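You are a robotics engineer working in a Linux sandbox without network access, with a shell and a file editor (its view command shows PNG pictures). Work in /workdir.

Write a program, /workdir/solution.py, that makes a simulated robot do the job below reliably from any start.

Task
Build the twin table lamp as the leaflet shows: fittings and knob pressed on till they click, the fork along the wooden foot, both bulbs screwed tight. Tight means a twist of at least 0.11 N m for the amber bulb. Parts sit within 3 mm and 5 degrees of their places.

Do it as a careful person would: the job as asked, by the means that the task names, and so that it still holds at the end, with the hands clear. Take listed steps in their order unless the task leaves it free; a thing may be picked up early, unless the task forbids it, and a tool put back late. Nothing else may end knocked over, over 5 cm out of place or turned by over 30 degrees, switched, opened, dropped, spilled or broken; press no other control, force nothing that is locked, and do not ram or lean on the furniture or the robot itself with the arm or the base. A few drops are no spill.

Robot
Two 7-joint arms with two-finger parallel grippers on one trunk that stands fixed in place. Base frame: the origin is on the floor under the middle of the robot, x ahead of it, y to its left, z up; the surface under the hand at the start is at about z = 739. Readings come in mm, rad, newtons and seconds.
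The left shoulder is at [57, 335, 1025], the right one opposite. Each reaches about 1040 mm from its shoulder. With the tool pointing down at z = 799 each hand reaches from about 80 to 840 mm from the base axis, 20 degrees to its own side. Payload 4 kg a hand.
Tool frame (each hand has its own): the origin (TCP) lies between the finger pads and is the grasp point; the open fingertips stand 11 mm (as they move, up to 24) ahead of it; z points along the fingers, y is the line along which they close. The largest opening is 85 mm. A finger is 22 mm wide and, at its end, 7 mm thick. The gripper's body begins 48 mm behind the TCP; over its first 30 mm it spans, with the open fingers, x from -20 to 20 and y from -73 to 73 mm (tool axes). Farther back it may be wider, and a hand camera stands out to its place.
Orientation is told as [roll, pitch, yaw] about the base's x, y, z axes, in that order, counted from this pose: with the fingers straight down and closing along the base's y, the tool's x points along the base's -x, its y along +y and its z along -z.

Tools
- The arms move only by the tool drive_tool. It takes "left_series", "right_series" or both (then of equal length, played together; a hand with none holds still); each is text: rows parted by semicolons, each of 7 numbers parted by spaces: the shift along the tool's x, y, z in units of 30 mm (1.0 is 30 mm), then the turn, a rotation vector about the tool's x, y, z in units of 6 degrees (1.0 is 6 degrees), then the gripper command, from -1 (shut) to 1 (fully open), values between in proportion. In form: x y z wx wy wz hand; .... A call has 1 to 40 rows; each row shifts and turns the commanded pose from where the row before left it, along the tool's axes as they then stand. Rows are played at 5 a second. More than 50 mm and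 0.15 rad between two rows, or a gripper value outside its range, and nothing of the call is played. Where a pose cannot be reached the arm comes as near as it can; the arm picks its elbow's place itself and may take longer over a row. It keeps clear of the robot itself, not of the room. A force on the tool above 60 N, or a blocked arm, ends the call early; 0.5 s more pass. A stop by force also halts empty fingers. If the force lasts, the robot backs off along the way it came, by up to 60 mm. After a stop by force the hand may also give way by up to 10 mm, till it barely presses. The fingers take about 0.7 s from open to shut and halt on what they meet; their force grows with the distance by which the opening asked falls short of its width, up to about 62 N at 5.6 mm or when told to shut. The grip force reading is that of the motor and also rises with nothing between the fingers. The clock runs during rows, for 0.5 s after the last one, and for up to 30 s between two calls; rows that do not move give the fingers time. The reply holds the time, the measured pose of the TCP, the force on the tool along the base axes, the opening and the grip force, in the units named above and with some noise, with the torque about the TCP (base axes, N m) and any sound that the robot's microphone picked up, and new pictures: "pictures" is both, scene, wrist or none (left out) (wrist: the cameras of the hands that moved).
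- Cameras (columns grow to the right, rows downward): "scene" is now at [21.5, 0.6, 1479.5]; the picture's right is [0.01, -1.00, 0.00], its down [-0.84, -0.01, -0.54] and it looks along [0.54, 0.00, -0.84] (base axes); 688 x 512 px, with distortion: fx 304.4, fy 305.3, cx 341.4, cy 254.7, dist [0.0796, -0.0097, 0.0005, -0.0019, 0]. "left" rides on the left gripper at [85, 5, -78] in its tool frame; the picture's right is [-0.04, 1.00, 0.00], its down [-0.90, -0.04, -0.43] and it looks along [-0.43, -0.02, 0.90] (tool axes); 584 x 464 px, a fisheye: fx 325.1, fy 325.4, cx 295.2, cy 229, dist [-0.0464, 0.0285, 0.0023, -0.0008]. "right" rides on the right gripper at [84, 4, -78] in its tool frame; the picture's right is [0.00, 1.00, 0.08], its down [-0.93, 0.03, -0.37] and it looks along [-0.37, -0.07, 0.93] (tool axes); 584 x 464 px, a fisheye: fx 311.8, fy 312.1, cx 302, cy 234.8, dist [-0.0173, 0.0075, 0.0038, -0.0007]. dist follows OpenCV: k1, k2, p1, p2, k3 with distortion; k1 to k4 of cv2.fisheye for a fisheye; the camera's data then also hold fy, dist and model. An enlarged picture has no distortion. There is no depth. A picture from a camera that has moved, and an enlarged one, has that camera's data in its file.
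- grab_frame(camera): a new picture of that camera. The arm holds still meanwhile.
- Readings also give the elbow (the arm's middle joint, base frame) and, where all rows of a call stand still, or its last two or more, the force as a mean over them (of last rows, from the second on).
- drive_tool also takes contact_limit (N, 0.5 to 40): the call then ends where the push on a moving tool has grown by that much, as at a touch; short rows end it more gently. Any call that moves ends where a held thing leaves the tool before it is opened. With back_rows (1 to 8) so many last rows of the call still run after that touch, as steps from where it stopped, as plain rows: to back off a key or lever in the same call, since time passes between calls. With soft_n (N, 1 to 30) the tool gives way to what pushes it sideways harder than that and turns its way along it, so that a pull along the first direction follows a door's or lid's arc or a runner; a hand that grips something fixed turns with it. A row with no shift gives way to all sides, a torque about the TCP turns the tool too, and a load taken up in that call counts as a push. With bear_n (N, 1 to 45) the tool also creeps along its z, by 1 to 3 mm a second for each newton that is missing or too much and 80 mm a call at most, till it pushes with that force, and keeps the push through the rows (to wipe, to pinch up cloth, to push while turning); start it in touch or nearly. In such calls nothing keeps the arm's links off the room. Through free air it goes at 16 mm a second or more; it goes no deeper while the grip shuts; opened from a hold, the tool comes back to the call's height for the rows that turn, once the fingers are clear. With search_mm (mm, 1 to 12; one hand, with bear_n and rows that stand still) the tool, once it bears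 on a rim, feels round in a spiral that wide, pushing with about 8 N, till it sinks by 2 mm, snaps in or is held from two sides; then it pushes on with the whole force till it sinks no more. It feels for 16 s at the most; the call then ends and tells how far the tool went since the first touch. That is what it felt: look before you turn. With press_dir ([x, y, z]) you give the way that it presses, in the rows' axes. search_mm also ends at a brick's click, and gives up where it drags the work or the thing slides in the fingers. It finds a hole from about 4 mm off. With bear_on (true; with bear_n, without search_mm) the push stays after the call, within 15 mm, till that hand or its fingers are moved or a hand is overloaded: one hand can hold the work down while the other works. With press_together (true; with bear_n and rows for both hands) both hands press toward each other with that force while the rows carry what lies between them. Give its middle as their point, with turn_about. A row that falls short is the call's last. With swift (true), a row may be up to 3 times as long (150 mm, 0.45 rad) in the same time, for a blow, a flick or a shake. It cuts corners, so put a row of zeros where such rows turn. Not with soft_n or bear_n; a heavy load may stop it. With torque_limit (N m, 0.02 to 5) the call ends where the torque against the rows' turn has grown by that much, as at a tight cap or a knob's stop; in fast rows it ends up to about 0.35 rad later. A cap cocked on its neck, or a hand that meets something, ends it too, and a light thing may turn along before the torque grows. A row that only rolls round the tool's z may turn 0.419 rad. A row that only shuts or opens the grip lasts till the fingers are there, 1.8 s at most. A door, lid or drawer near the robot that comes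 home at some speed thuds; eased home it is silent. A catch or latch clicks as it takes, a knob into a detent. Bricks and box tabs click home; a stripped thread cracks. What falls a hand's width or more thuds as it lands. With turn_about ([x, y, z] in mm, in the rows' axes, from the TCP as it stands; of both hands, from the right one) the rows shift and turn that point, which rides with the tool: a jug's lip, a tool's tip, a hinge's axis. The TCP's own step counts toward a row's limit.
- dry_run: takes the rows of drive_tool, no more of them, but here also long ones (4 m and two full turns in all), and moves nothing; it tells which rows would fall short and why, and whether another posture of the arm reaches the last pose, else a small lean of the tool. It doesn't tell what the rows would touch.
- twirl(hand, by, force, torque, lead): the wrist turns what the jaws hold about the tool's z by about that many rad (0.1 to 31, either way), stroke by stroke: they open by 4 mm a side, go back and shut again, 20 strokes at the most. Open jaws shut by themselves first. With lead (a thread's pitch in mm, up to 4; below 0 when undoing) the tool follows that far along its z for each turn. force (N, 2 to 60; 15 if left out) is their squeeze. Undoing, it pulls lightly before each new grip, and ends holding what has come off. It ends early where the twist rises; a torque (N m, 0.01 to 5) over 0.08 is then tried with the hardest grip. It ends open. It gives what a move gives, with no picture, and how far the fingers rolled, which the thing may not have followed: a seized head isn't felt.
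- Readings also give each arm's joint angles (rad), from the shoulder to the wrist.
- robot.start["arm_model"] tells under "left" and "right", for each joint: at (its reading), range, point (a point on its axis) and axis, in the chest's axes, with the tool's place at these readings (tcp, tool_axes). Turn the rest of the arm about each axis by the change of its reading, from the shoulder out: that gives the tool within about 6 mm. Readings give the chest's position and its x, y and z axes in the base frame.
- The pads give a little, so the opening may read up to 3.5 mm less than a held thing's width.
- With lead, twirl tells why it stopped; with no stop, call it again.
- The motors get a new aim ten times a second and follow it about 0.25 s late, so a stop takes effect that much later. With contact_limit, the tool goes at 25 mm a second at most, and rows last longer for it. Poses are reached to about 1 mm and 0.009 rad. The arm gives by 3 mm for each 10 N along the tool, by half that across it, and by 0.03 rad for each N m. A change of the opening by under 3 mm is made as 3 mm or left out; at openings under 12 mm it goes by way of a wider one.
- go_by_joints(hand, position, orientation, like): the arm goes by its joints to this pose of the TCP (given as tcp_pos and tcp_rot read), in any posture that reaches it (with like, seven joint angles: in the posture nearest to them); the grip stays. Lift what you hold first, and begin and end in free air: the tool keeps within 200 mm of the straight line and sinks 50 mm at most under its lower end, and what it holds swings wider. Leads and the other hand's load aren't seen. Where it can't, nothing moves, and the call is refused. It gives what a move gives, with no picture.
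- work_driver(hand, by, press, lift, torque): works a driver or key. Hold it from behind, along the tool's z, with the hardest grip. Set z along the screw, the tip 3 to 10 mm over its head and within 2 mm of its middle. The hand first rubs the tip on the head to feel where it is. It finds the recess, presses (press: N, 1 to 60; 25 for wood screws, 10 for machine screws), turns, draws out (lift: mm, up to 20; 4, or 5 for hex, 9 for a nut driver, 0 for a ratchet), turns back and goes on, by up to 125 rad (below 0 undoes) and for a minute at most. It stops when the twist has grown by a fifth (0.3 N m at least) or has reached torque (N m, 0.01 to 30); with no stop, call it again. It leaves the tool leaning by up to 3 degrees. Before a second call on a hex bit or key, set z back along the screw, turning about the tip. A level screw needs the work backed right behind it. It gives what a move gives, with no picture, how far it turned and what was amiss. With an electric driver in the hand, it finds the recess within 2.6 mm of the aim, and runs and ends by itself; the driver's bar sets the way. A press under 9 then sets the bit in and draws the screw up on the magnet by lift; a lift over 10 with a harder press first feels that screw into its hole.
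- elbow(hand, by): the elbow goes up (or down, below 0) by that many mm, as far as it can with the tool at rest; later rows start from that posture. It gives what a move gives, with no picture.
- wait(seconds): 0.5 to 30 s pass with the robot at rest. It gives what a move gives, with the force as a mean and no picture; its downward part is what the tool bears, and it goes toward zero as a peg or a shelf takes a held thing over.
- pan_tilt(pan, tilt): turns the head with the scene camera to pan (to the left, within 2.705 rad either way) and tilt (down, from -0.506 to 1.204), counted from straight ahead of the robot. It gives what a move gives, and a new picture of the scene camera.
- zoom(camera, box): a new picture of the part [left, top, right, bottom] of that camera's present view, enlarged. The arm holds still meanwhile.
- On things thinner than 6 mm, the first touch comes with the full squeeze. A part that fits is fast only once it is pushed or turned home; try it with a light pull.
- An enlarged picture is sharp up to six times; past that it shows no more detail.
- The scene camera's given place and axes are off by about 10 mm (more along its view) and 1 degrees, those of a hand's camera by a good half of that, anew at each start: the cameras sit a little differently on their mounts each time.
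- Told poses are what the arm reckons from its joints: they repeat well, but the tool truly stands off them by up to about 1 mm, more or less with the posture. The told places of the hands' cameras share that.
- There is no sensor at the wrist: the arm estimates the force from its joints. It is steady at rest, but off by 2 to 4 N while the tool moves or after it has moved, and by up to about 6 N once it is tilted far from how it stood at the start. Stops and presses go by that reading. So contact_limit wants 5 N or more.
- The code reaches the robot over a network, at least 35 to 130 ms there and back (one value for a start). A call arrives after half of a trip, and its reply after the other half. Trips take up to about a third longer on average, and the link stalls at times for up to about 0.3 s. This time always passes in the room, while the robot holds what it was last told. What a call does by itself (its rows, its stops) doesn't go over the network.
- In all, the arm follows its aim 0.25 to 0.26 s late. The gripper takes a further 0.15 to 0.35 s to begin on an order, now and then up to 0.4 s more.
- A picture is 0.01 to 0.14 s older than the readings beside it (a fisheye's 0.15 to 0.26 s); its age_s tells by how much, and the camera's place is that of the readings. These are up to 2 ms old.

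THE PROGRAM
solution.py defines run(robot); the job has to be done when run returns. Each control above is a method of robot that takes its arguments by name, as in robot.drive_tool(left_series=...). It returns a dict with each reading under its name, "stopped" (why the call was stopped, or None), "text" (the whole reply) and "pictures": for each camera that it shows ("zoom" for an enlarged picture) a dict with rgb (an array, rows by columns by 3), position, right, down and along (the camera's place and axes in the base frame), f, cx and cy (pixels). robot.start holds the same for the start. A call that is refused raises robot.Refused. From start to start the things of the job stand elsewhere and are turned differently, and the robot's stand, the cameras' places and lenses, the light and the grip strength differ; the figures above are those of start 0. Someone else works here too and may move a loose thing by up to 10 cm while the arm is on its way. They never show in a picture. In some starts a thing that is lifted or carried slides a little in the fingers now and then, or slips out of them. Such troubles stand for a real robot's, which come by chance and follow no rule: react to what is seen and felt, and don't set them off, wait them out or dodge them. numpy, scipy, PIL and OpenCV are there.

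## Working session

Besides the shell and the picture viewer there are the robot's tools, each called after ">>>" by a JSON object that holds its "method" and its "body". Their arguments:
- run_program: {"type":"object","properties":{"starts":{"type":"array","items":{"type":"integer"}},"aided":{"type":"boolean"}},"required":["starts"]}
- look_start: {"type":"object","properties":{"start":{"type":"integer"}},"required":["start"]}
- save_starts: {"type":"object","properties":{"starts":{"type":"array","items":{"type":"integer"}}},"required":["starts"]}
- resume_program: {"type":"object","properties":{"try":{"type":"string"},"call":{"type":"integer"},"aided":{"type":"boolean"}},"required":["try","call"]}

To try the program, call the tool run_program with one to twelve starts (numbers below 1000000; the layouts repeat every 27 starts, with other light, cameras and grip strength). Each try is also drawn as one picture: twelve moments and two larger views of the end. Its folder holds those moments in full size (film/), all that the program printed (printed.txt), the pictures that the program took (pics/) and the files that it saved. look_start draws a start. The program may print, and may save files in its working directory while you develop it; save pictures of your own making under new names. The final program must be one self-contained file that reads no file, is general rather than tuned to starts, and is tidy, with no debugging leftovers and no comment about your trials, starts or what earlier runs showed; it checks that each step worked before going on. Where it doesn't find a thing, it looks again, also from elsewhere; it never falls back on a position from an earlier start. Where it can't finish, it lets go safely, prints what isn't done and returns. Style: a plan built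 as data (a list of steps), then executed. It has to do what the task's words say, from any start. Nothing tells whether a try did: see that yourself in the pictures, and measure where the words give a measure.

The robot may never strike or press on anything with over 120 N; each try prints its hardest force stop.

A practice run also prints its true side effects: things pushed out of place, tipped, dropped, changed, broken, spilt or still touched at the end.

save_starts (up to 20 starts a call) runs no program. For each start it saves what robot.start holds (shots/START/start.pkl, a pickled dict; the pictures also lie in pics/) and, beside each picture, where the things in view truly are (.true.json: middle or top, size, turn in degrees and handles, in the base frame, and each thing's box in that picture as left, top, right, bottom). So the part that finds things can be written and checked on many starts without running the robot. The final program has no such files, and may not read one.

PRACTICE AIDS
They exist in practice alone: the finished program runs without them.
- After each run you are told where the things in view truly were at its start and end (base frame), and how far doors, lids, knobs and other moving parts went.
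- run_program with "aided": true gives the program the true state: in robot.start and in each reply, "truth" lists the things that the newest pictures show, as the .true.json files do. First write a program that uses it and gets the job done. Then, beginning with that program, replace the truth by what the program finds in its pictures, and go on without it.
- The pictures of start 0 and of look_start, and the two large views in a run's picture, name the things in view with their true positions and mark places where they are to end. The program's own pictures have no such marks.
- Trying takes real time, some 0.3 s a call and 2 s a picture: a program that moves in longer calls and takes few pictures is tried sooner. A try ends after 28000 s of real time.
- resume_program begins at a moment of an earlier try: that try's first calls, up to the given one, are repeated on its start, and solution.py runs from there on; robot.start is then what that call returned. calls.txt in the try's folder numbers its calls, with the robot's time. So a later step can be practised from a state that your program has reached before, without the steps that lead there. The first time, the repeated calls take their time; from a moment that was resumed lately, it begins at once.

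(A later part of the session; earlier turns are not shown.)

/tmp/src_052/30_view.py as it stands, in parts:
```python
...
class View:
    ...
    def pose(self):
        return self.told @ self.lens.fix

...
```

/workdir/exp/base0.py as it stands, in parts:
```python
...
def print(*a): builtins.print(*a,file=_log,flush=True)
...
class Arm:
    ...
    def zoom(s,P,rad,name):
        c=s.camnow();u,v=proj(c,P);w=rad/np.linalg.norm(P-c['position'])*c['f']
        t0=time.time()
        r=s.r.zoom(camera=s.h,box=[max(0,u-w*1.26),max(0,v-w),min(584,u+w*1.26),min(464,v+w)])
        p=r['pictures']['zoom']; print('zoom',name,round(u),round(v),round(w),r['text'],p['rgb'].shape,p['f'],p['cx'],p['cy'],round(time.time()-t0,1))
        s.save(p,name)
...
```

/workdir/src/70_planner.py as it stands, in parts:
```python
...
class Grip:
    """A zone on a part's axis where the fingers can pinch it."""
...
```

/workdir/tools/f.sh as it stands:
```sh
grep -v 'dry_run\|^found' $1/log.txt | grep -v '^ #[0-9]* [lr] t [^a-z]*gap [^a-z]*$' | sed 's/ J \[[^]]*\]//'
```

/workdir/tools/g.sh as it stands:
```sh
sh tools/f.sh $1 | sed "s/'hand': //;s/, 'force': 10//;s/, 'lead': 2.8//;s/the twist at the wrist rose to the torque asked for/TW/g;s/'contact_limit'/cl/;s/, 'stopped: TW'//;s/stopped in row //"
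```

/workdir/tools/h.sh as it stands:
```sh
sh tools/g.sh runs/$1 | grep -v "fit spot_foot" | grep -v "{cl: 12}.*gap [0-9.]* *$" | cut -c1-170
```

View /tmp/m.png

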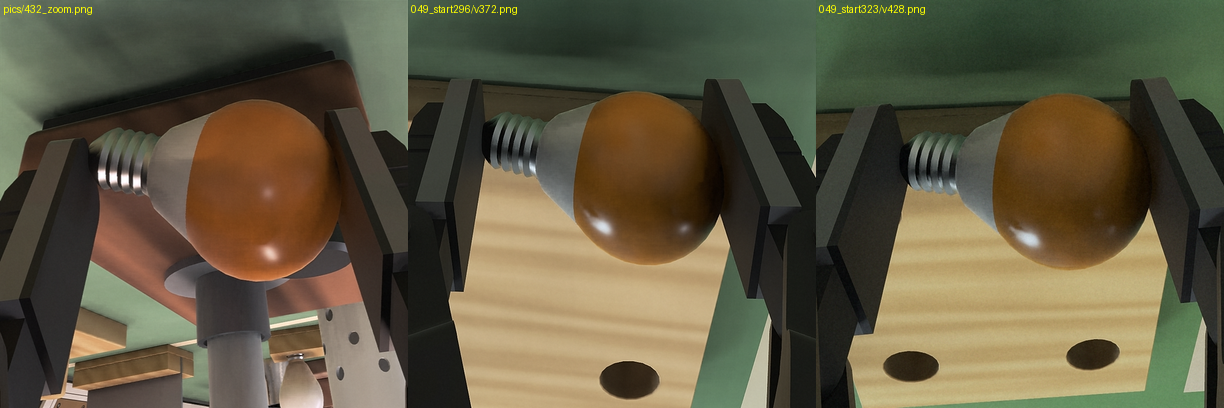

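```bash
cd /workdir; sh tools/g.sh runs/049_start296 | grep -E "^ #(36[89]|37[0-9]|38[0-5]) " | sed 's/.* t \([0-9.]*\).*gap/\1 gap/' | tr '\n' ';'; echo; grep -E "^ *#?(42[6-9]|43[0-9]) " runs/049_start323/log.txt | grep drive | cut -c1-160 | head -12; cat exp/dbg.py | head -40; cat > solution.py <<'EOF'
import numpy as np
def run(robot):
    s=robot.start;print(s['right_finger_gap'],s['right_gripper_force'],s['right_tcp_pos'],s['right_tcp_rot'])
    for i in range(14):
        r=robot.drive_tool(right_series='; '.join(['0 0 0 0 0 0 -1']*6))
        print(r['time'],r['right_finger_gap'],r['right_gripper_force'],r['stopped'],[l for l in r['text'].split('\n') if 'heard' in l])
        if r['right_finger_gap']<10: break
    raise SystemExit('experiment only')
EOF
```

```text
822.4 gap 63.2 ;836.7 gap 53.5 ;840.5 gap 53.5 ;844.2 gap 53.5 ;848.0 gap 53.5 ;851.8 gap 53.5 14 (right hand): TOUCH ;


# ================================================================ DEBUG (not part of the final file)
import pickle, sys, time, traceback
from PIL import Image
np.set_printoptions(precision=1,suppress=True,linewidth=200)
_log=open('log.txt','w')
def log(*a): print(re.sub(r' +',' ',' '.join(map(str,a))).replace('[ ','['),file=_log,flush=True)
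_call=Rig.call
_n=[0]
def call(self,name,**kw):
    _n[0]+=1
    r=_call(self,name,**kw)
    h='left' if 'left_series' in kw or kw.get('hand')=='left' or kw.get('camera')=='left' else 'right'
    extra=[l for l in r['text'].split('\n') if not re.match(r'(left_|right_|chest|stopped in|head pan|time:|.*times; it has|(left|right) joints allow)',l)]
    o={k:v for k,v in kw.items() if 'series' not in k and k!='press_dir'}
    A=self.arms[h=='right']
    if name=='zoom':
        p=r['pictures']['zoom'];Image.fromarray(p['rgb']).save(f'v{_n[0]:03d}.png',compress_level=1)
        pickle.dump(dict({k:v for k,v in p.items() if k!='rgb'},camera=kw['camera'],tool=A.pose,gap=A.gap,fix=A.lens.fix,tint=A.lens.table_tint,**(dict(head=(self.lens.fix,self.lens.table_tint),arms=[(a.pose,a.gap) for a in self.arms],lamp={k:(p.kind,p.pose) for k,p in _B[-1].lamp.items()},scale=_B[-1].scale) if kw['camera']=='scene' else {})),open(f'v{_n[0]:03d}.pkl','wb'))
    elif name!='dry_run': log(f' #{_n[0]}',name.replace('drive_tool',''),h[0],o or '','t',r['time'],np.array(r[h+'_tcp_pos']),'F',np.array(r[h+'_ft_force']),'gap',r[h+'_finger_gap'],'J',np.array(r[h+'_joint angles']),(r['stopped'] or '').split('; the comm')[0].replace('the force on the tool changed by as much as was asked','TOUCH'),extra or '')
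    else: log(f' #{_n[0]}',name,h[0],r['text'][:200].replace('\n',' '))
    return r
Rig.call=call
_pic=Arm.picture
def picture(self,rays):
    v=_pic(self,rays);v.n=_n[0];return v
Arm.picture=picture
_lk=Rig.look
def lk(self,*a):
    v=_lk(self,*a);v.n=_n[0];return v
Rig.look=lk
_locate=locate;_fits=[];_B=[]
def locate(shape,guesses,views,moves,screens=(),span=6.0,plane=(X,Y)):
    pose,merit=_locate(shape,guesses,views,moves,screens,span,plane)
    f=sys._getframe(1);who=f.f_code.co_name
    if who in('locate','in_seat'): who=f.f_back.f_code.co_name
    if who=='fit_foot': who=f.f_back.f_back.f_code.co_name
    if who!='apparent_pose':
        kind=([k for b in _B for k,s in b.shapes.items() if s is shape]+['?'])[0];g=guesses[0] if len(guesses)<8 else guesses[len(guesses)//(6 if who=='sight_load' and len(guesses)>20 else 2)]
```

>>> {"method": "resume_program", "body": {"try": "054_start81017", "call": 385}}

```text
start 81017: the program crashed; ended at 889 s after 9 calls; force stops 0; side effects: tl bulb1 is still touched; picture: runs/055_start81017/film.png
truly, at the start (base frame, mm): wooden lamp foot middle [658.0, 18.0, 761.0], turned -87.0 degrees; drilled pipe shade middle [548.0, 236.0, 767.0], turned -77.0 degrees; drilled pipe shade middle [785.0, -91.0, 767.0], turned 117.0 degrees; black dimmer knob middle [646.0, 152.0, 743.0], turned 64.0 degrees; white stem pipe middle [634.0, 242.0, 772.0], turned -126.0 degrees; grey pipe fork middle [738.0, 239.0, 779.0], turned 22.0 degrees; red end cap middle [368.0, 86.0, 744.0], turned 167.0 degrees; black lamp holder middle [459.0, -95.0, 757.0], turned -51.0 degrees; amber bulb middle [784.0, -211.0, 748.0], turned -5.0 degrees; black lamp holder middle [484.0, 78.0, 757.0], turned -171.0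 degrees; amber bulb middle [568.0, -50.0, 748.0], turned -38.0 degrees; four-hole block middle [646.0, -175.0, 744.0], turned -67.0 degrees; opal bulb middle [607.0, 351.0, 765.0], turned -95.0 degrees; blue gland nut middle [508.0, 360.0, 758.0], turned -95.0 degrees; white cable gland middle [556.0, 356.0, 754.0], turned -95.0 degrees; drilled parts block middle [556.0, 356.0, 746.0], turned -95.0 degrees
truly, at the end (base frame, mm): wooden lamp foot middle [579.0, 58.0, 761.0], turned -87.0 degrees; drilled pipe shade middle [548.0, 236.0, 767.0], turned -77.0 degrees; drilled pipe shade middle [785.0, -91.0, 767.0], turned 117.0 degrees; black dimmer knob middle [555.0, 3.0, 775.0], turned 34.0 degrees; white stem pipe middle [590.0, 58.0, 806.0], turned -141.0 degrees; grey pipe fork middle [590.0, 58.0, 857.0], turned 92.0 degrees; red end cap middle [590.0, 58.0, 881.0], turned -58.0 degrees; black lamp holder middle [592.0, 1.0, 898.0], turned -37.0 degrees; amber bulb middle [592.0, 2.0, 933.0], turned -34.0 degrees; black lamp holder middle [587.0, 116.0, 898.0], turned 114.0 degrees; amber bulb middle [572.0, -42.0, 758.0], turned -103.0 degrees; four-hole block middle [646.0, -175.0, 744.0], turned -67.0 degrees; cream lamp holder middle [501.0, 432.0, 753.0], turned -73.0 degrees; peg block middle [742.0, 215.0, 753.0], turned -84.0 degrees; slim shade jar middle [699.0, 534.0, 778.0], turned -103.0 degrees; blue gland nut middle [508.0, 360.0, 758.0], turned -95.0 degrees
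53.1 49.8 [567.7, -53.8, 792.6] [-0.007, -0.393, 1.384]
876.0 53.1 50.7 None []
877.7 53.1 50.3 None []
879.5 53.1 50.6 None []
881.3 53.1 50.8 None []
883.1 53.1 50.1 None []
884.9 53.1 50.1 None []
886.7 53.1 49.5 None []
887.5 41.7 0.2 stopped in row 2 (right hand): the held thing left the tool; the commanded pose is now the measured one []
889.3 0.0 41.3 None []
experiment only
```

```bash
cd /workdir && cat > solution.py <<'EOF'
import numpy as np,cv2
def run(robot):
    ims=[]
    for i in range(12):
        p=robot.zoom(camera='right',box=[170,150,470,390])['pictures']['zoom']['rgb']
        ims.append(cv2.resize(p,(300,240),interpolation=cv2.INTER_AREA))
        r=robot.drive_tool(right_series='; '.join(['0 0 0 0 0 0 -1']*6))
        print(r['time'],r['right_finger_gap'],r['right_gripper_force'],r['stopped'])
        if r['right_finger_gap']<48: break
    ims=(ims+[ims[0]*0]*12)[:12]
    cv2.imwrite('strip.png',np.vstack([np.hstack(ims[i:i+4]) for i in (0,4)])[...,::-1])
    raise SystemExit('experiment only')
EOF
```

```text
(no output)
```

>>> {"method": "resume_program", "body": {"try": "054_start81017", "call": 385}}

```text
start 81017: the program crashed; ended at 887 s after 14 calls; force stops 0; side effects: tl bulb1 is still touched; picture: runs/056_start81017/film.png
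truly, at the start (base frame, mm): wooden lamp foot middle [658.0, 18.0, 761.0], turned -87.0 degrees; drilled pipe shade middle [548.0, 236.0, 767.0], turned -77.0 degrees; drilled pipe shade middle [785.0, -91.0, 767.0], turned 117.0 degrees; black dimmer knob middle [646.0, 152.0, 743.0], turned 64.0 degrees; white stem pipe middle [634.0, 242.0, 772.0], turned -126.0 degrees; grey pipe fork middle [738.0, 239.0, 779.0], turned 22.0 degrees; red end cap middle [368.0, 86.0, 744.0], turned 167.0 degrees; black lamp holder middle [459.0, -95.0, 757.0], turned -51.0 degrees; amber bulb middle [784.0, -211.0, 748.0], turned -5.0 degrees; black lamp holder middle [484.0, 78.0, 757.0], turned -171.0 degrees; amber bulb middle [568.0, -50.0, 748.0], turned -38.0 degrees; four-hole block middle [646.0, -175.0, 744.0], turned -67.0 degrees; opal bulb middle [607.0, 351.0, 765.0], turned -95.0 degrees; blue gland nut middle [508.0, 360.0, 758.0], turned -95.0 degrees; white cable gland middle [556.0, 356.0, 754.0], turned -95.0 degrees; drilled parts block middle [556.0, 356.0, 746.0], turned -95.0 degrees
truly, at the end (base frame, mm): wooden lamp foot middle [579.0, 58.0, 761.0], turned -87.0 degrees; drilled pipe shade middle [548.0, 236.0, 767.0], turned -77.0 degrees; drilled pipe shade middle [785.0, -91.0, 767.0], turned 117.0 degrees; black dimmer knob middle [555.0, 3.0, 775.0], turned 34.0 degrees; white stem pipe middle [590.0, 58.0, 806.0], turned -141.0 degrees; grey pipe fork middle [590.0, 58.0, 857.0], turned 92.0 degrees; red end cap middle [590.0, 58.0, 881.0], turned -58.0 degrees; black lamp holder middle [592.0, 1.0, 898.0], turned -37.0 degrees; amber bulb middle [592.0, 2.0, 933.0], turned -34.0 degrees; black lamp holder middle [587.0, 116.0, 898.0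], turned 114.0 degrees; amber bulb middle [579.0, -52.0, 762.0], turned -85.0 degrees; four-hole block middle [646.0, -175.0, 744.0], turned -67.0 degrees; cream lamp holder middle [501.0, 432.0, 753.0], turned -73.0 degrees; peg block middle [742.0, 215.0, 753.0], turned -84.0 degrees; slim shade jar middle [699.0, 534.0, 778.0], turned -103.0 degrees; blue gland nut middle [508.0, 360.0, 758.0], turned -95.0 degrees
876.1 53.1 50.4 None
878.0 53.1 50.3 None
879.8 53.1 50.2 None
881.7 53.1 50.1 None
883.6 52.8 49.7 None
885.5 53.1 49.3 None
887.5 41.7 0.0 stopped in row 6 (right hand): the held thing left the tool; the commanded pose is now the measured one
experiment only
```

```bash
cd /workdir && cp /tmp/solution_clean_053.py solution.py && cp runs/056_start81017/strip.png /tmp/m.png
```

```text
(no output)
```

View /tmp/m.png

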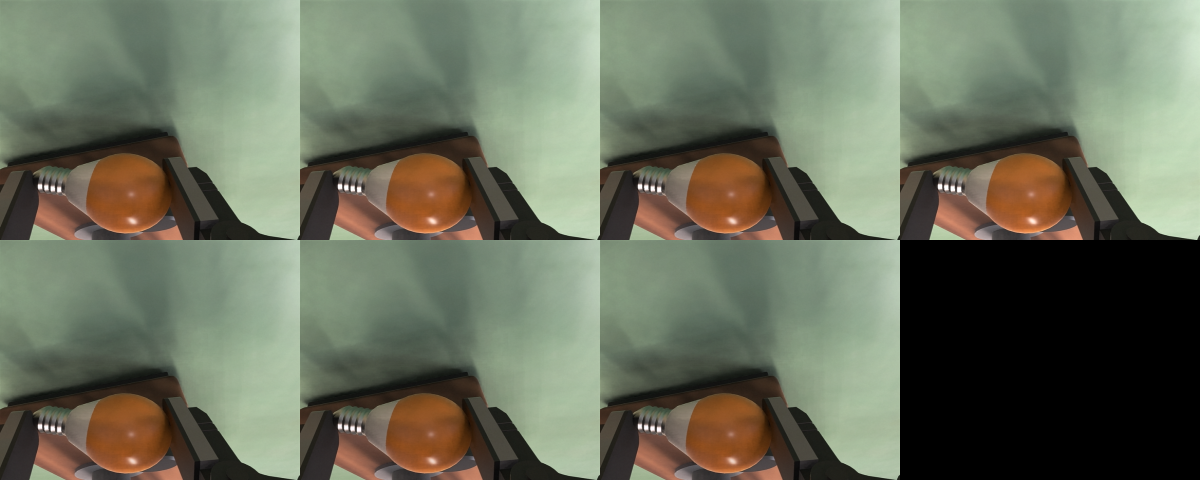

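```bash
cd /workdir && python tools/sub.py <<'EOF'
@@@ src/70_planner.py
<<<<
    spare: float = 12.0      # how much wider than the part the fingers open
====
    plumb: bool = False      # the fingers must point straight down, so that their whole width reaches low
    spare: float = 12.0      # how much wider than the part the fingers open
>>>>
<<<<
             *(Grip(57, 27, (27, 27), (0.955, 1), spare=9, aside=(x, -5), cost=7 + abs(x) / 3) for x in (-5, 0, 5))],
====
             *(Grip(57, 27, (27, 27), (0.955, 1), plumb=True, spare=9, aside=(x, -5), cost=14 + abs(x) / 3)
               for x in (-5, 0, 5))],  # end to end, for a bulb that lies against something
>>>>
<<<<
            if not grip.skews[0] <= skew <= grip.skews[1] or grip.across and abs(closing @ part.pose[:3, 1]) < 0.99:
====
            if (not grip.skews[0] <= skew <= grip.skews[1] or grip.plumb and lean
                    or grip.across and abs(closing @ part.pose[:3, 1]) < 0.99):
>>>>
EOF
sh tools/build.sh dbg; awk 'length>120' src/*.py
```

```text
(no output)
```

>>> {"method": "run_program", "body": {"starts": [81017,5417,5426,8126]}}

```text
start 81017: the program ran to its end; ended at 1108 s after 468 calls; force stops 0; side effects: none; picture: runs/057_start81017/film.png
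truly, at the start (base frame, mm): wooden lamp foot middle [658.0, 18.0, 761.0], turned -87.0 degrees; drilled pipe shade middle [548.0, 236.0, 767.0], turned -77.0 degrees; drilled pipe shade middle [785.0, -91.0, 767.0], turned 117.0 degrees; black dimmer knob middle [646.0, 152.0, 743.0], turned 64.0 degrees; white stem pipe middle [634.0, 242.0, 772.0], turned -126.0 degrees; grey pipe fork middle [738.0, 239.0, 779.0], turned 22.0 degrees; red end cap middle [368.0, 86.0, 744.0], turned 167.0 degrees; black lamp holder middle [459.0, -95.0, 757.0], turned -51.0 degrees; amber bulb middle [784.0, -211.0, 748.0], turned -5.0 degrees; black lamp holder middle [484.0, 78.0, 757.0], turned -171.0 degrees; amber bulb middle [568.0, -50.0, 748.0], turned -38.0 degrees; four-hole block middle [646.0, -175.0, 744.0], turned -67.0 degrees; opal bulb middle [607.0, 351.0, 765.0], turned -95.0 degrees; blue gland nut middle [508.0, 360.0, 758.0], turned -95.0 degrees; white cable gland middle [556.0, 356.0, 754.0], turned -95.0 degrees; drilled parts block middle [556.0, 356.0, 746.0], turned -95.0 degrees
truly, at the end (base frame, mm): wooden lamp foot middle [628.0, 68.0, 761.0], turned -88.0 degrees; drilled pipe shade middle [642.0, 11.0, 924.0], turned -92.0 degrees; drilled pipe shade middle [636.0, 125.0, 924.0], turned 146.0 degrees; black dimmer knob middle [604.0, 13.0, 775.0], turned 32.0 degrees; white stem pipe middle [639.0, 68.0, 806.0], turned -141.0 degrees; grey pipe fork middle [639.0, 68.0, 857.0], turned 93.0 degrees; red end cap middle [639.0, 68.0, 881.0], turned 152.0 degrees; black lamp holder middle [636.0, 126.0, 898.0], turned -22.0 degrees; amber bulb middle [641.0, 11.0, 932.0], turned -20.0 degrees; black lamp holder middle [641.0, 11.0, 898.0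], turned -171.0 degrees; amber bulb middle [636.0, 125.0, 932.0], turned 70.0 degrees; cream lamp holder middle [501.0, 432.0, 753.0], turned -73.0 degrees; slim shade jar middle [699.0, 534.0, 778.0], turned -103.0 degrees; blue gland nut middle [508.0, 360.0, 758.0], turned -95.0 degrees; silver reflector cone middle [637.0, 460.0, 751.0], turned 100.0 degrees; white cable gland middle [556.0, 356.0, 754.0], turned -95.0 degrees
The lamp is built.

start 5417: the program ran to its end; ended at 1107 s after 470 calls; force stops 0; side effects: none; picture: runs/057_start5417/film.png
truly, at the start (base frame, mm): wooden lamp foot middle [658.0, 18.0, 761.0], turned -87.0 degrees; drilled pipe shade middle [548.0, 236.0, 767.0], turned -77.0 degrees; drilled pipe shade middle [785.0, -91.0, 767.0], turned 117.0 degrees; black dimmer knob middle [646.0, 152.0, 743.0], turned 64.0 degrees; white stem pipe middle [634.0, 242.0, 772.0], turned -126.0 degrees; grey pipe fork middle [738.0, 239.0, 779.0], turned 22.0 degrees; red end cap middle [368.0, 86.0, 744.0], turned 167.0 degrees; black lamp holder middle [459.0, -95.0, 757.0], turned -51.0 degrees; amber bulb middle [786.0, -210.0, 748.0], turned -5.0 degrees; black lamp holder middle [484.0, 78.0, 757.0], turned -171.0 degrees; amber bulb middle [568.0, -50.0, 748.0], turned -38.0 degrees; opal bulb middle [607.0, 351.0, 765.0], turned -95.0 degrees; white cable gland middle [556.0, 356.0, 754.0], turned -95.0 degrees; blue gland nut middle [508.0, 360.0, 758.0], turned -95.0 degrees; drilled parts block middle [556.0, 356.0, 746.0], turned -95.0 degrees; grey wall plate middle [739.0, 350.0, 780.0], turned -82.0 degrees
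truly, at the end (base frame, mm): wooden lamp foot middle [628.0, 69.0, 761.0], turned -87.0 degrees; drilled pipe shade middle [641.0, 11.0, 924.0], turned -92.0 degrees; drilled pipe shade middle [636.0, 126.0, 924.0], turned 146.0 degrees; black dimmer knob middle [604.0, 13.0, 775.0], turned 34.0 degrees; white stem pipe middle [639.0, 69.0, 806.0], turned -139.0 degrees; grey pipe fork middle [639.0, 69.0, 857.0], turned -87.0 degrees; red end cap middle [639.0, 69.0, 881.0], turned 152.0 degrees; black lamp holder middle [636.0, 127.0, 898.0], turned -21.0 degrees; amber bulb middle [642.0, 12.0, 932.0], turned -20.0 degrees; black lamp holder middle [642.0, 12.0, 898.0], turned -171.0 degrees; amber bulb middle [635.0, 127.0, 932.0], turned 70.0 degrees; cream lamp holder middle [501.0, 432.0, 753.0], turned -73.0 degrees; slim shade jar middle [699.0, 534.0, 778.0], turned -103.0 degrees; blue gland nut middle [508.0, 360.0, 758.0], turned -95.0 degrees; silver reflector cone middle [637.0, 460.0, 751.0], turned 100.0 degrees; white cable gland middle [556.0, 356.0, 754.0], turned -95.0 degrees
The lamp is built.

start 5426: the program ran to its end; ended at 1061 s after 472 calls; force stops 0; side effects: none; picture: runs/057_start5426/film.png
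truly, at the start (base frame, mm): wooden lamp foot middle [596.0, -122.0, 767.0], turned -99.0 degrees; drilled pipe shade middle [422.0, -7.0, 773.0], turned -70.0 degrees; drilled pipe shade middle [711.0, 100.0, 773.0], turned 110.0 degrees; black dimmer knob middle [692.0, -421.0, 748.0], turned 78.0 degrees; white stem pipe middle [506.0, 60.0, 777.0], turned -95.0 degrees; grey pipe fork middle [724.0, -36.0, 790.0], turned -98.0 degrees; red end cap middle [616.0, 127.0, 749.0], turned 88.0 degrees; black lamp holder middle [481.0, -313.0, 762.0], turned 73.0 degrees; amber bulb middle [727.0, -178.0, 753.0], turned -21.0 degrees; black lamp holder middle [460.0, -162.0, 762.0], turned -121.0 degrees; amber bulb middle [694.0, -319.0, 753.0], turned 121.0 degrees; four-hole block middle [613.0, -301.0, 749.0], turned -96.0 degrees; blue gland nut middle [614.0, 202.0, 763.0], turned -88.0 degrees; white cable gland middle [662.0, 204.0, 759.0], turned -88.0 degrees; drilled parts block middle [662.0, 204.0, 751.0], turned -88.0 degrees; opal bulb middle [714.0, 205.0, 771.0], turned -88.0 degrees
truly, at the end (base frame, mm): wooden lamp foot middle [596.0, -122.0, 767.0], turned -99.0 degrees; drilled pipe shade middle [597.0, -180.0, 931.0], turned -100.0 degrees; drilled pipe shade middle [616.0, -66.0, 931.0], turned 95.0 degrees; black dimmer knob middle [561.0, -171.0, 781.0], turned 107.0 degrees; white stem pipe middle [607.0, -123.0, 812.0], turned -125.0 degrees; grey pipe fork middle [607.0, -123.0, 863.0], turned -99.0 degrees; red end cap middle [607.0, -123.0, 888.0], turned 89.0 degrees; black lamp holder middle [598.0, -181.0, 904.0], turned 88.0 degrees; amber bulb middle [598.0, -181.0, 939.0], turned 178.0 degrees; black lamp holder middle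 [616.0, -66.0, 904.0], turned -121.0 degrees; amber bulb middle [616.0, -66.0, 939.0], turned 28.0 degrees; cream lamp holder middle [565.0, 320.0, 759.0], turned -98.0 degrees; four-hole block middle [613.0, -301.0, 749.0], turned -96.0 degrees; black lamp body middle [823.0, 564.0, 797.0], turned -97.0 degrees; silver reflector cone middle [665.0, 285.0, 756.0], turned 89.0 degrees; slim shade jar middle [789.0, 337.0, 787.0], turned -74.0 degrees
The lamp is built.

start 8126: the program ran to its end; ended at 1325 s after 580 calls; force stops 0; side effects: none; picture: runs/057_start8126/film.png
truly, at the start (base frame, mm): wooden lamp foot middle [596.0, -122.0, 767.0], turned -99.0 degrees; drilled pipe shade middle [422.0, -7.0, 773.0], turned -70.0 degrees; drilled pipe shade middle [711.0, 100.0, 773.0], turned 110.0 degrees; black dimmer knob middle [692.0, -421.0, 748.0], turned 78.0 degrees; white stem pipe middle [506.0, 60.0, 777.0], turned -95.0 degrees; grey pipe fork middle [724.0, -36.0, 790.0], turned -98.0 degrees; red end cap middle [616.0, 127.0, 749.0], turned 88.0 degrees; black lamp holder middle [481.0, -313.0, 762.0], turned 73.0 degrees; amber bulb middle [726.0, -177.0, 753.0], turned -21.0 degrees; black lamp holder middle [460.0, -162.0, 762.0], turned -121.0 degrees; amber bulb middle [694.0, -320.0, 753.0], turned 121.0 degrees; blue gland nut middle [614.0, 202.0, 763.0], turned -88.0 degrees; white cable gland middle [662.0, 204.0, 759.0], turned -88.0 degrees; drilled parts block middle [662.0, 204.0, 751.0], turned -88.0 degrees; opal bulb middle [714.0, 205.0, 771.0], turned -88.0 degrees; cream lamp holder middle [565.0, 320.0, 759.0], turned -98.0 degrees
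truly, at the end (base frame, mm): wooden lamp foot middle [596.0, -122.0, 767.0], turned -99.0 degrees; drilled pipe shade middle [598.0, -181.0, 931.0], turned -100.0 degrees; drilled pipe shade middle [616.0, -66.0, 931.0], turned 95.0 degrees; black dimmer knob middle [562.0, -172.0, 781.0], turned 118.0 degrees; white stem pipe middle [607.0, -123.0, 812.0], turned -125.0 degrees; grey pipe fork middle [607.0, -123.0, 863.0], turned -99.0 degrees; red end cap middle [607.0, -123.0, 888.0], turned 88.0 degrees; black lamp holder middle [598.0, -181.0, 904.0], turned 89.0 degrees; amber bulb middle [598.0, -181.0, 939.0], turned 178.0 degrees; black lamp holder middle [616.0, -66.0, 904.0], turned -120.0 degrees; amber bulb middle [616.0, -66.0, 939.0], turned 27.0 degrees; cream lamp holder middle [565.0, 320.0, 759.0], turned -98.0 degrees; four-hole block middle [613.0, -301.0, 749.0], turned -96.0 degrees; black lamp body middle [823.0, 564.0, 797.0], turned -97.0 degrees; silver reflector cone middle [665.0, 285.0, 756.0], turned 89.0 degrees
second bulb: the fingers met something on their way to the bulb
The lamp is built.
```

```bash
cd /workdir && sh tools/h.sh 057_start8126 | head -150
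```

```text
 #1 pan_tilt r {'pan': 0, 'tilt': 0.95} t 1.3 [459. -290.1 1064.1] F [0.1 -0.1 -0.2] gap 85.3 
STEP press_on knob call 3 cpu 0
bench [595.2 -122. 738.4] 0.942
fit fit foot [34, 38] d [-0.4 0.3 0. ] rot [0. 0. -0.] m 0.75
fit update knob [44, 40] d [1.7 1.8 -1.3] rot [-0.3 -0.8 -0. ] m 0.02
way 224 right cost 0.9 width 26 lean 0 0 [691.3 -420.5 766.1] [560.1 -171.4 799.4]
fit sight knob [65] d [-0.6 -0.2 -0. ] rot [0. 0. -0.] m 0.82
fit sight knob [67] d [0.3 -0.9 -0. ] rot [0. 0. -0.] m 0.82
 #68 r {cl: 8} t 167.3 [690.7 -420.5 766.6] F [-0.2 0.6 0. ] gap 37.5 
fit sight_load knob [72] d [0. 0.9 0.2] rot [0. 0.2 -0. ] m 0.77
fit sight_load knob [75] d [0.1 0.2 0.1] rot [0. -0. 0.] m 0.78
fit sight_seat foot [76] d [0.8 -0.9 -0.2] rot [0. 0. 0.] m 0.76
fit sight_load knob [78] d [-0.3 -0.1 -0.2] rot [0. -0.1 0. ] m 0.86
fit sight_seat foot [76, 79] d [0.7 -0.9 -0. ] rot [0. 0. 0.] m 0.74
togo 15.4 side [-0.5 0.1]
 #81 r {cl: 6} t 184.6 [560.7 -171.6 799.6] F [0.3 0.4 1.5] gap 25.7 8 (right hand): TOUCH 
togo 0.9 side [0.2 0.4]
 #83 r {'bear_n': 14} t 187.2 [560.8 -171.4 799.5] F [-3.9 -1.4 13.3] gap 25.7 
 #84 r {'bear_n': 22} t 188.9 [560.8 -171.3 799.4] F [-6.8 -2.5 22.1] gap 25.7 
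 #85 r {'bear_n': 1} t 190.7 [560.8 -171.3 799.6] F [0.3 0.3 0.9] gap 25.7 
togo 0.9 side [0.4 0.1]
fit leave_in_seat knob [88] d [-0.1 0.4 0.1] rot [0.3 -0.1 -0. ] m 0.81
fit sight knob [92] d [-0.3 0.4 0. ] rot [0. 0. 0.] m 0.81
 #94 r {cl: 8} t 207.9 [560.4 -172. 814.6] F [0.8 -0.2 -0.5] gap 0.0 14 (right hand): TOUCH 
 #96 r {'bear_n': 25} t 210.3 [560.6 -171.8 814.2] F [-7.2 -3.4 25.3] gap 0.0 
 #97 r {'bear_n': 35} t 212.1 [560.3 -171.7 813. ] F [-9.8 -4.5 35.2] gap 0.0 ['heard: snap']
 #98 r {'bear_n': 1} t 213.9 [560.3 -171.7 813.3] F [0.9 -0.2 1.6] gap 0.0 
STEP press_on stem call 99 cpu 59
way 968 right cost 0.3 width 19 lean 0 0 [505. 59.6 815.1] [606.1 -123.5 849.9]
fit sight stem [104] d [-0.3 -0. 0. ] rot [0. 0. 0.] m 0.84
fit sight stem [106] d [0.8 0.4 0. ] rot [0. 0. 0.] m 0.84
 #107 r {cl: 8} t 236.3 [505.8 59.3 814.8] F [-0.2 0.2 1. ] gap 30.8 
fit sight_load stem [110] d [-0.3 0.9 -0.2] rot [0.1 -0.1 -0. ] m 0.65
fit sight_load stem [113] d [-0.4 0.2 -0.1] rot [0. -0.3 0. ] m 0.80
fit sight_seat foot [114] d [0.3 -0.9 -0.2] rot [0. 0. 0.] m 0.93
fit sight_load stem [116] d [0.3 -0.2 0.2] rot [0.1 0.1 -0. ] m 0.75
fit sight_seat foot [114, 117] d [0.2 -0.8 -0.2] rot [0. 0. 0.] m 0.83
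togo 22.9 side [0.2 0.4]
 #119 r {cl: 6} t 252.4 [606.2 -123.6 850.9] F [0.6 1.5 0.3] gap 18.9 10 (right hand): TOUCH 
togo 1.6 side [0.5 0. ]
 #121 r {'bear_n': 14} t 254.5 [606.8 -122.9 850.6] F [-3.5 -0.2 13.8] gap 18.9 
 #122 r {'bear_n': 22} t 256.2 [607. -123.3 849.6] F [-6.1 -0.6 21.8] gap 18.9 ['heard: snap']
 #123 r {'bear_n': 1} t 258.1 [606.9 -123.3 849.7] F [0.9 2.3 0.5] gap 18.9 
togo 0.4 side [1. -0.1]
fit leave_in_seat stem [126] d [0.5 0.2 0.3] rot [0.1 -0. -0. ] m 0.92
STEP press_on fork call 126 cpu 67
way 217 right cost 6.6 width 19 lean 15 15 [719.7 -37.1 830.1] [602.6 -125.7 903.1]
fit sight fork [131] d [0.3 -0.5 -0.1] rot [-0. 0. -0.2] m 0.71
fit sight fork [133] d [0. 0. -0.2] rot [0. -0. 0.] m 0.72
 #134 r {cl: 8} t 277.2 [720.2 -37.2 829.9] F [-1.6 0.8 0.7] gap 30.8 
fit sight_load fork [137] d [0.2 0.6 0.6] rot [0.1 -0.1 0. ] m 0.63
fit sight_load fork [140] d [-0.3 -0.3 0.3] rot [0.2 -0.4 0. ] m 0.62
fit sight_seat stem [141] d [0.6 0.1 -0. ] rot [0. 0. 0.] m 0.91
fit sight_load fork [143] d [-0.3 0.3 -0.4] rot [-0. 0.2 -0.1] m 0.64
fit sight_seat stem [141, 144] d [0.6 0.1 -0. ] rot [0. 0. 0.] m 0.87
togo 22.5 side [-0. 0.3]
 #146 r {cl: 6} t 291.5 [602.3 -124.4 910.9] F [0.8 3. -0.6] gap 18.9 
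fit sight_load fork [147] d [0.4 -0.1 -0.1] rot [-0. 0.1 0.1] m 0.66
togo 7.4 side [-0.1 -0.1]
 #148 r {cl: 6} t 293.6 [602.4 -124.3 904.7] F [0.5 0.5 2.4] gap 18.9 6 (right hand): TOUCH 
fit sight_load fork [149] d [-0.3 0. 0. ] rot [0. 0. 0.] m 0.65
togo 1.1 side [-0.3 -0.2]
 #151 r {'bear_n': 14} t 295.9 [602.9 -124.2 904.2] F [-1.6 -1.1 13.6] gap 18.9 
 #152 r {'bear_n': 22} t 297.7 [603.2 -124.3 904.3] F [-4.7 -1.6 21.9] gap 18.9 
 #153 r {'bear_n': 1} t 299.5 [602.8 -124.2 905. ] F [1.5 0.3 0.5] gap 18.9 
togo 1.4 side [-0.1 -0.2]
fit leave_in_seat fork [156] d [-0.7 0.4 -11.8] rot [0.3 0.3 19.9] m 0.75
fit sight fork [160] d [-0.5 0.5 -0.7] rot [0. 0. -0.] m 0.72
 #162 r {cl: 8} t 317.2 [606.7 -124. 913.9] F [0.1 0.9 0.2] gap 0.0 14 (right hand): TOUCH 
 #164 r {'bear_n': 25} t 319.2 [607.2 -123.5 913.6] F [-5.5 -1.9 25.4] gap 0.0 
 #165 r {'bear_n': 35} t 321.0 [607.1 -123.6 912.8] F [-9.3 -2.9 35.2] gap 0.0 ['heard: snap']
 #166 r {'bear_n': 1} t 322.8 [606.6 -124. 912.9] F [-0.5 1.8 1.7] gap 0.0 
STEP press_on cap call 167 cpu 72
way 354 right cost 1.7 width 25 lean 8 8 [614.3 126.1 767. ] [605.5 -125.6 905.5]
fit sight cap [176] d [-0.1 -1.3 0. ] rot [0. 0. 0.] m 0.80
fit sight cap [178] d [0.1 0.2 0. ] rot [0. 0. 0.] m 0.76
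 #179 r {cl: 8} t 352.7 [614.4 125.6 767.1] F [0.4 1.4 0.1] gap 36.7 
fit sight_load cap [182] d [0.1 0.9 0.2] rot [-0. 0. -0.] m 0.80
fit sight_load cap [185] d [-0.2 -0.1 -0.1] rot [0. -0. 0.] m 0.83
fit sight_seat fork [186] d [0.1 0.1 -0.2] rot [0. 0. 0.1] m 0.76
fit sight_load cap [188] d [-0. -0.1 0. ] rot [0. -0. -0.] m 0.82
fit sight_seat fork [186, 189] d [0. 0.1 0.1] rot [0. 0. 0.2] m 0.74
togo 14.6 side [-0.6 -0.2]
 #191 r {cl: 6} t 369.2 [605. -124.6 906.9] F [0.8 1. 0.3] gap 25.1 9 (right hand): TOUCH 
togo 1.0 side [-0.3 -0.2]
 #193 r {'bear_n': 14} t 371.2 [605.9 -124.2 906.9] F [-1.5 0.4 13.7] gap 25.1 
 #194 r {'bear_n': 22} t 373.0 [606.2 -124.1 906.8] F [-4.8 -0.9 22.6] gap 25.1 
 #195 r {'bear_n': 1} t 374.8 [605.1 -124.2 906.9] F [2.1 1.2 2. ] gap 25.1 
togo 1.0 side [0.1 -0.3]
fit leave_in_seat cap [198] d [-0.6 0.3 0.4] rot [-0. 0.1 -0. ] m 0.84
fit sight cap [202] d [-0.8 -0.1 -0. ] rot [0. 0. 0.] m 0.84
 #204 r {cl: 8} t 392.3 [606.6 -124.1 922. ] F [0.2 1.6 1.1] gap 0.0 14 (right hand): TOUCH 
 #206 r {'bear_n': 25} t 394.4 [607.4 -123.9 921.4] F [-5.8 -1.3 24.7] gap 0.0 
 #207 r {'bear_n': 35} t 396.2 [607.4 -123.7 920.5] F [-9.3 -3. 34.2] gap 0.0 ['heard: snap']
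 #208 r {'bear_n': 1} t 397.9 [606.5 -124.4 920.9] F [0. 1.4 0.4] gap 0.0 
STEP press_on first holder call 209 cpu 81
way 672 right cost 0.2 width 26 lean 0 0 [480.5 -312.3 788.3] [597.4 -181.8 930.9]
fit sight holder [218] d [-0.7 -0.6 -0.1] rot [0. 0. 0.] m 0.81
fit sight holder [220] d [0. -0.3 -0.1] rot [0. 0. 0.] m 0.81
 #221 r {cl: 8} t 424.7 [480. -313.4 788.6] F [0.5 1.1 -0.2] gap 38.1 
fit sight_load holder [224] d [-0.4 1. 0.4] rot [0. -0.2 0. ] m 0.70
fit sight_load holder [227] d [0.1 0. -0.3] rot [0. 0.1 -0. ] m 0.72
fit sight_seat fork [228] d [-0.1 0.3 0. ] rot [0. 0. 0.2] m 0.85
fit sight_load holder [230] d [-0.1 -0.2 0.1] rot [0. -0.1 -0. ] m 0.74
fit sight_seat fork [228, 231] d [-0.2 0.3 0.2] rot [0. 0. 0.3] m 0.81
togo 17.0 side [-0.1 0.2]
 #233 r {cl: 6} t 439.8 [597.1 -180.7 935.3] F [1.3 2.3 -0.8] gap 25.9 8 (right hand): TOUCH 
togo 3.5 side [-0.5 -0.1]
 #235 r {'bear_n': 14} t 441.8 [597.8 -181.1 930.2] F [-3.3 -1.9 12.9] gap 25.9 ['heard: snap']
 #236 r {'bear_n': 1} t 443.6 [597.5 -180.7 930.4] F [0.6 0.9 0.2] gap 25.9 
togo -1.4 side [-0.1 0. ]
fit leave_in_seat holder [239] d [-0.6 -0.1 -1.5] rot [-0.2 0.2 0. ] m 0.79
STEP press_on second holder call 239 cpu 89
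way 379 right cost 0.4 width 26 lean 0 0 [459.2 -161.9 788.3] [616.4 -66.5 930.9]
fit sight holder [248] d [-0.1 -0.7 -0.1] rot [0. 0. -0.] m 0.77
fit sight holder [250] d [-0. -0.5 -0.1] rot [0. 0. -0.] m 0.78
 #251 r {cl: 8} t 473.2 [458.4 -162.1 788.5] F [-0.2 0.2 -0.5] gap 38.3 
fit sight_load holder [255] d [3.8 0.6 2.7] rot [0. 0.3 -0. ] m 0.42
fit sight_load holder [255] d [5.3 0.9 5.2] rot [-0. 8.3 -0. ] m 0.73
fit sight_load holder [260] d [0.1 -0.1 0.3] rot [0. 0.5 -0. ] m 0.74
fit sight_seat fork [261] d [-0.6 -0.2 -0. ] rot [0. 0. -0.2] m 0.85
fit sight_load holder [263] d [0. 0. 0.3] rot [-0. -0. -0.] m 0.74
fit sight_seat fork [261, 264] d [-0.7 -0.2 0.1] rot [0. 0. -0.3] m 0.79
togo 16.9 side [-0.2 -0.6]
 #266 r {cl: 6} t 491.8 [615.4 -66.1 943.4] F [1.6 0.8 -2.7] gap 25.9 9 (right hand): TOUCH 
togo 0.7 side [-0.4 -0.2]
 #268 r {'bear_n': 14} t 493.9 [615.8 -64.9 940.5] F [-3.1 -0.7 13.7] gap 25.9 ['heard: snap']
 #269 r {'bear_n': 1} t 495.7 [615.8 -65.6 941. ] F [-0.9 -0.4 1.9] gap 25.9 
togo -1.7 side [0.5 -0.3]
fit leave_in_seat holder [272] d [-0.4 0.2 -1.3] rot [-0.2 0.2 0. ] m 0.77
STEP screw_in first bulb call 272 cpu 97
way 373 right cost 4.9 width 34 lean 15 -59 [716.6 -164.8 769.2] [600.6 -193.5 956.3]
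fit sight bulb [283] d [-1. -1.1 -0. ] rot [0. -0. -0.4] m 0.71
fit sight bulb [285] d [0.4 0.1 -0. ] rot [-0. -0. 0.2] m 0.76
 #286 r {cl: 8} t 525.0 [716. -166. 769.3] F [-1. 1.2 1.1] gap 45.9 
fit sight_load bulb [289] d [0.4 0.8 0.7] rot [0. 0.8 0. ] m 0.72
fit sight_load bulb [292] d [0.1 -0.4 0.4] rot [0. 0.4 0. ] m 0.73
fit sight_seat holder [293] d [-1.2 2.2 -0.3] rot [0. 0. -0.] m 0.81
fit sight_load bulb [295] d [-0. -0.2 0.2] rot [-0. 0.1 0. ] m 0.69
fit sight_seat holder [293, 296] d [-1.1 2. -0.1] rot [0. 0. -0.] m 0.79
togo 19.0 side [0.2 -0.7]
 #298 r {cl: 6} t 541.3 [601.4 -194.4 964.3] F [1.3 -0.5 2.6] gap 32.7 7 (right hand): TOUCH 
togo 7.4 side [0.8 -0.6]
fit leave_in_seat bulb [302] d [0.8 -3.2 7.6] rot [-0.7 0.3 0. ] m 0.67
fit locate_from_side holder [314] d [-1.6 2.4 -0.1] rot [4.7 3.9 0. ] m 0.72
fit locate_from_side holder [316] d [-0.8 2. 0.3] rot [4.7 2.3 0. ] m 0.78
 #317 l {cl: 8} t 579.4 [585.6 -181.9 901.5] F [1.1 -2.4 0.1] gap 71.3 
fit sight holder [321] d [0. -0. -0.] rot [0. 0. -0.] m 0.61
 #324 r {cl: 8} t 592.3 [596.6 -178.8 966.7] F [2.1 1.3 0.8] gap 52.4 
 #326 twirl r {'right', 'by': 21.0, 'torque': 0.06} t 658.1 [596.5 -182.7 963.3] F [0.8 0.7 1.1] gap 48.3 ['fingers rolled: 12.566', 'strokes: 5']
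```

```bash
cd /workdir && cat tools/build.sh && wc -l src/*.py && ls
```

```text
cd /workdir; cat src/*.py > solution.py; for f in "$@"; do cat exp/$f.py >> solution.py; done; python3 -c "import ast;ast.parse(open('/workdir/solution.py').read())"
    19 src/00_head.py
    30 src/05_plan.py
    81 src/10_geometry.py
   202 src/20_solids.py
    67 src/25_parts.py
   130 src/30_view.py
   126 src/40_fit.py
   124 src/45_search.py
    68 src/47_calibrate.py
    50 src/50_hand.py
   233 src/60_robot.py
   272 src/65_bench.py
   274 src/70_planner.py
   591 src/80_builder.py
  2267 total
exp
log.txt
pics
runs
shots
solution.py
src
start0
tools
```

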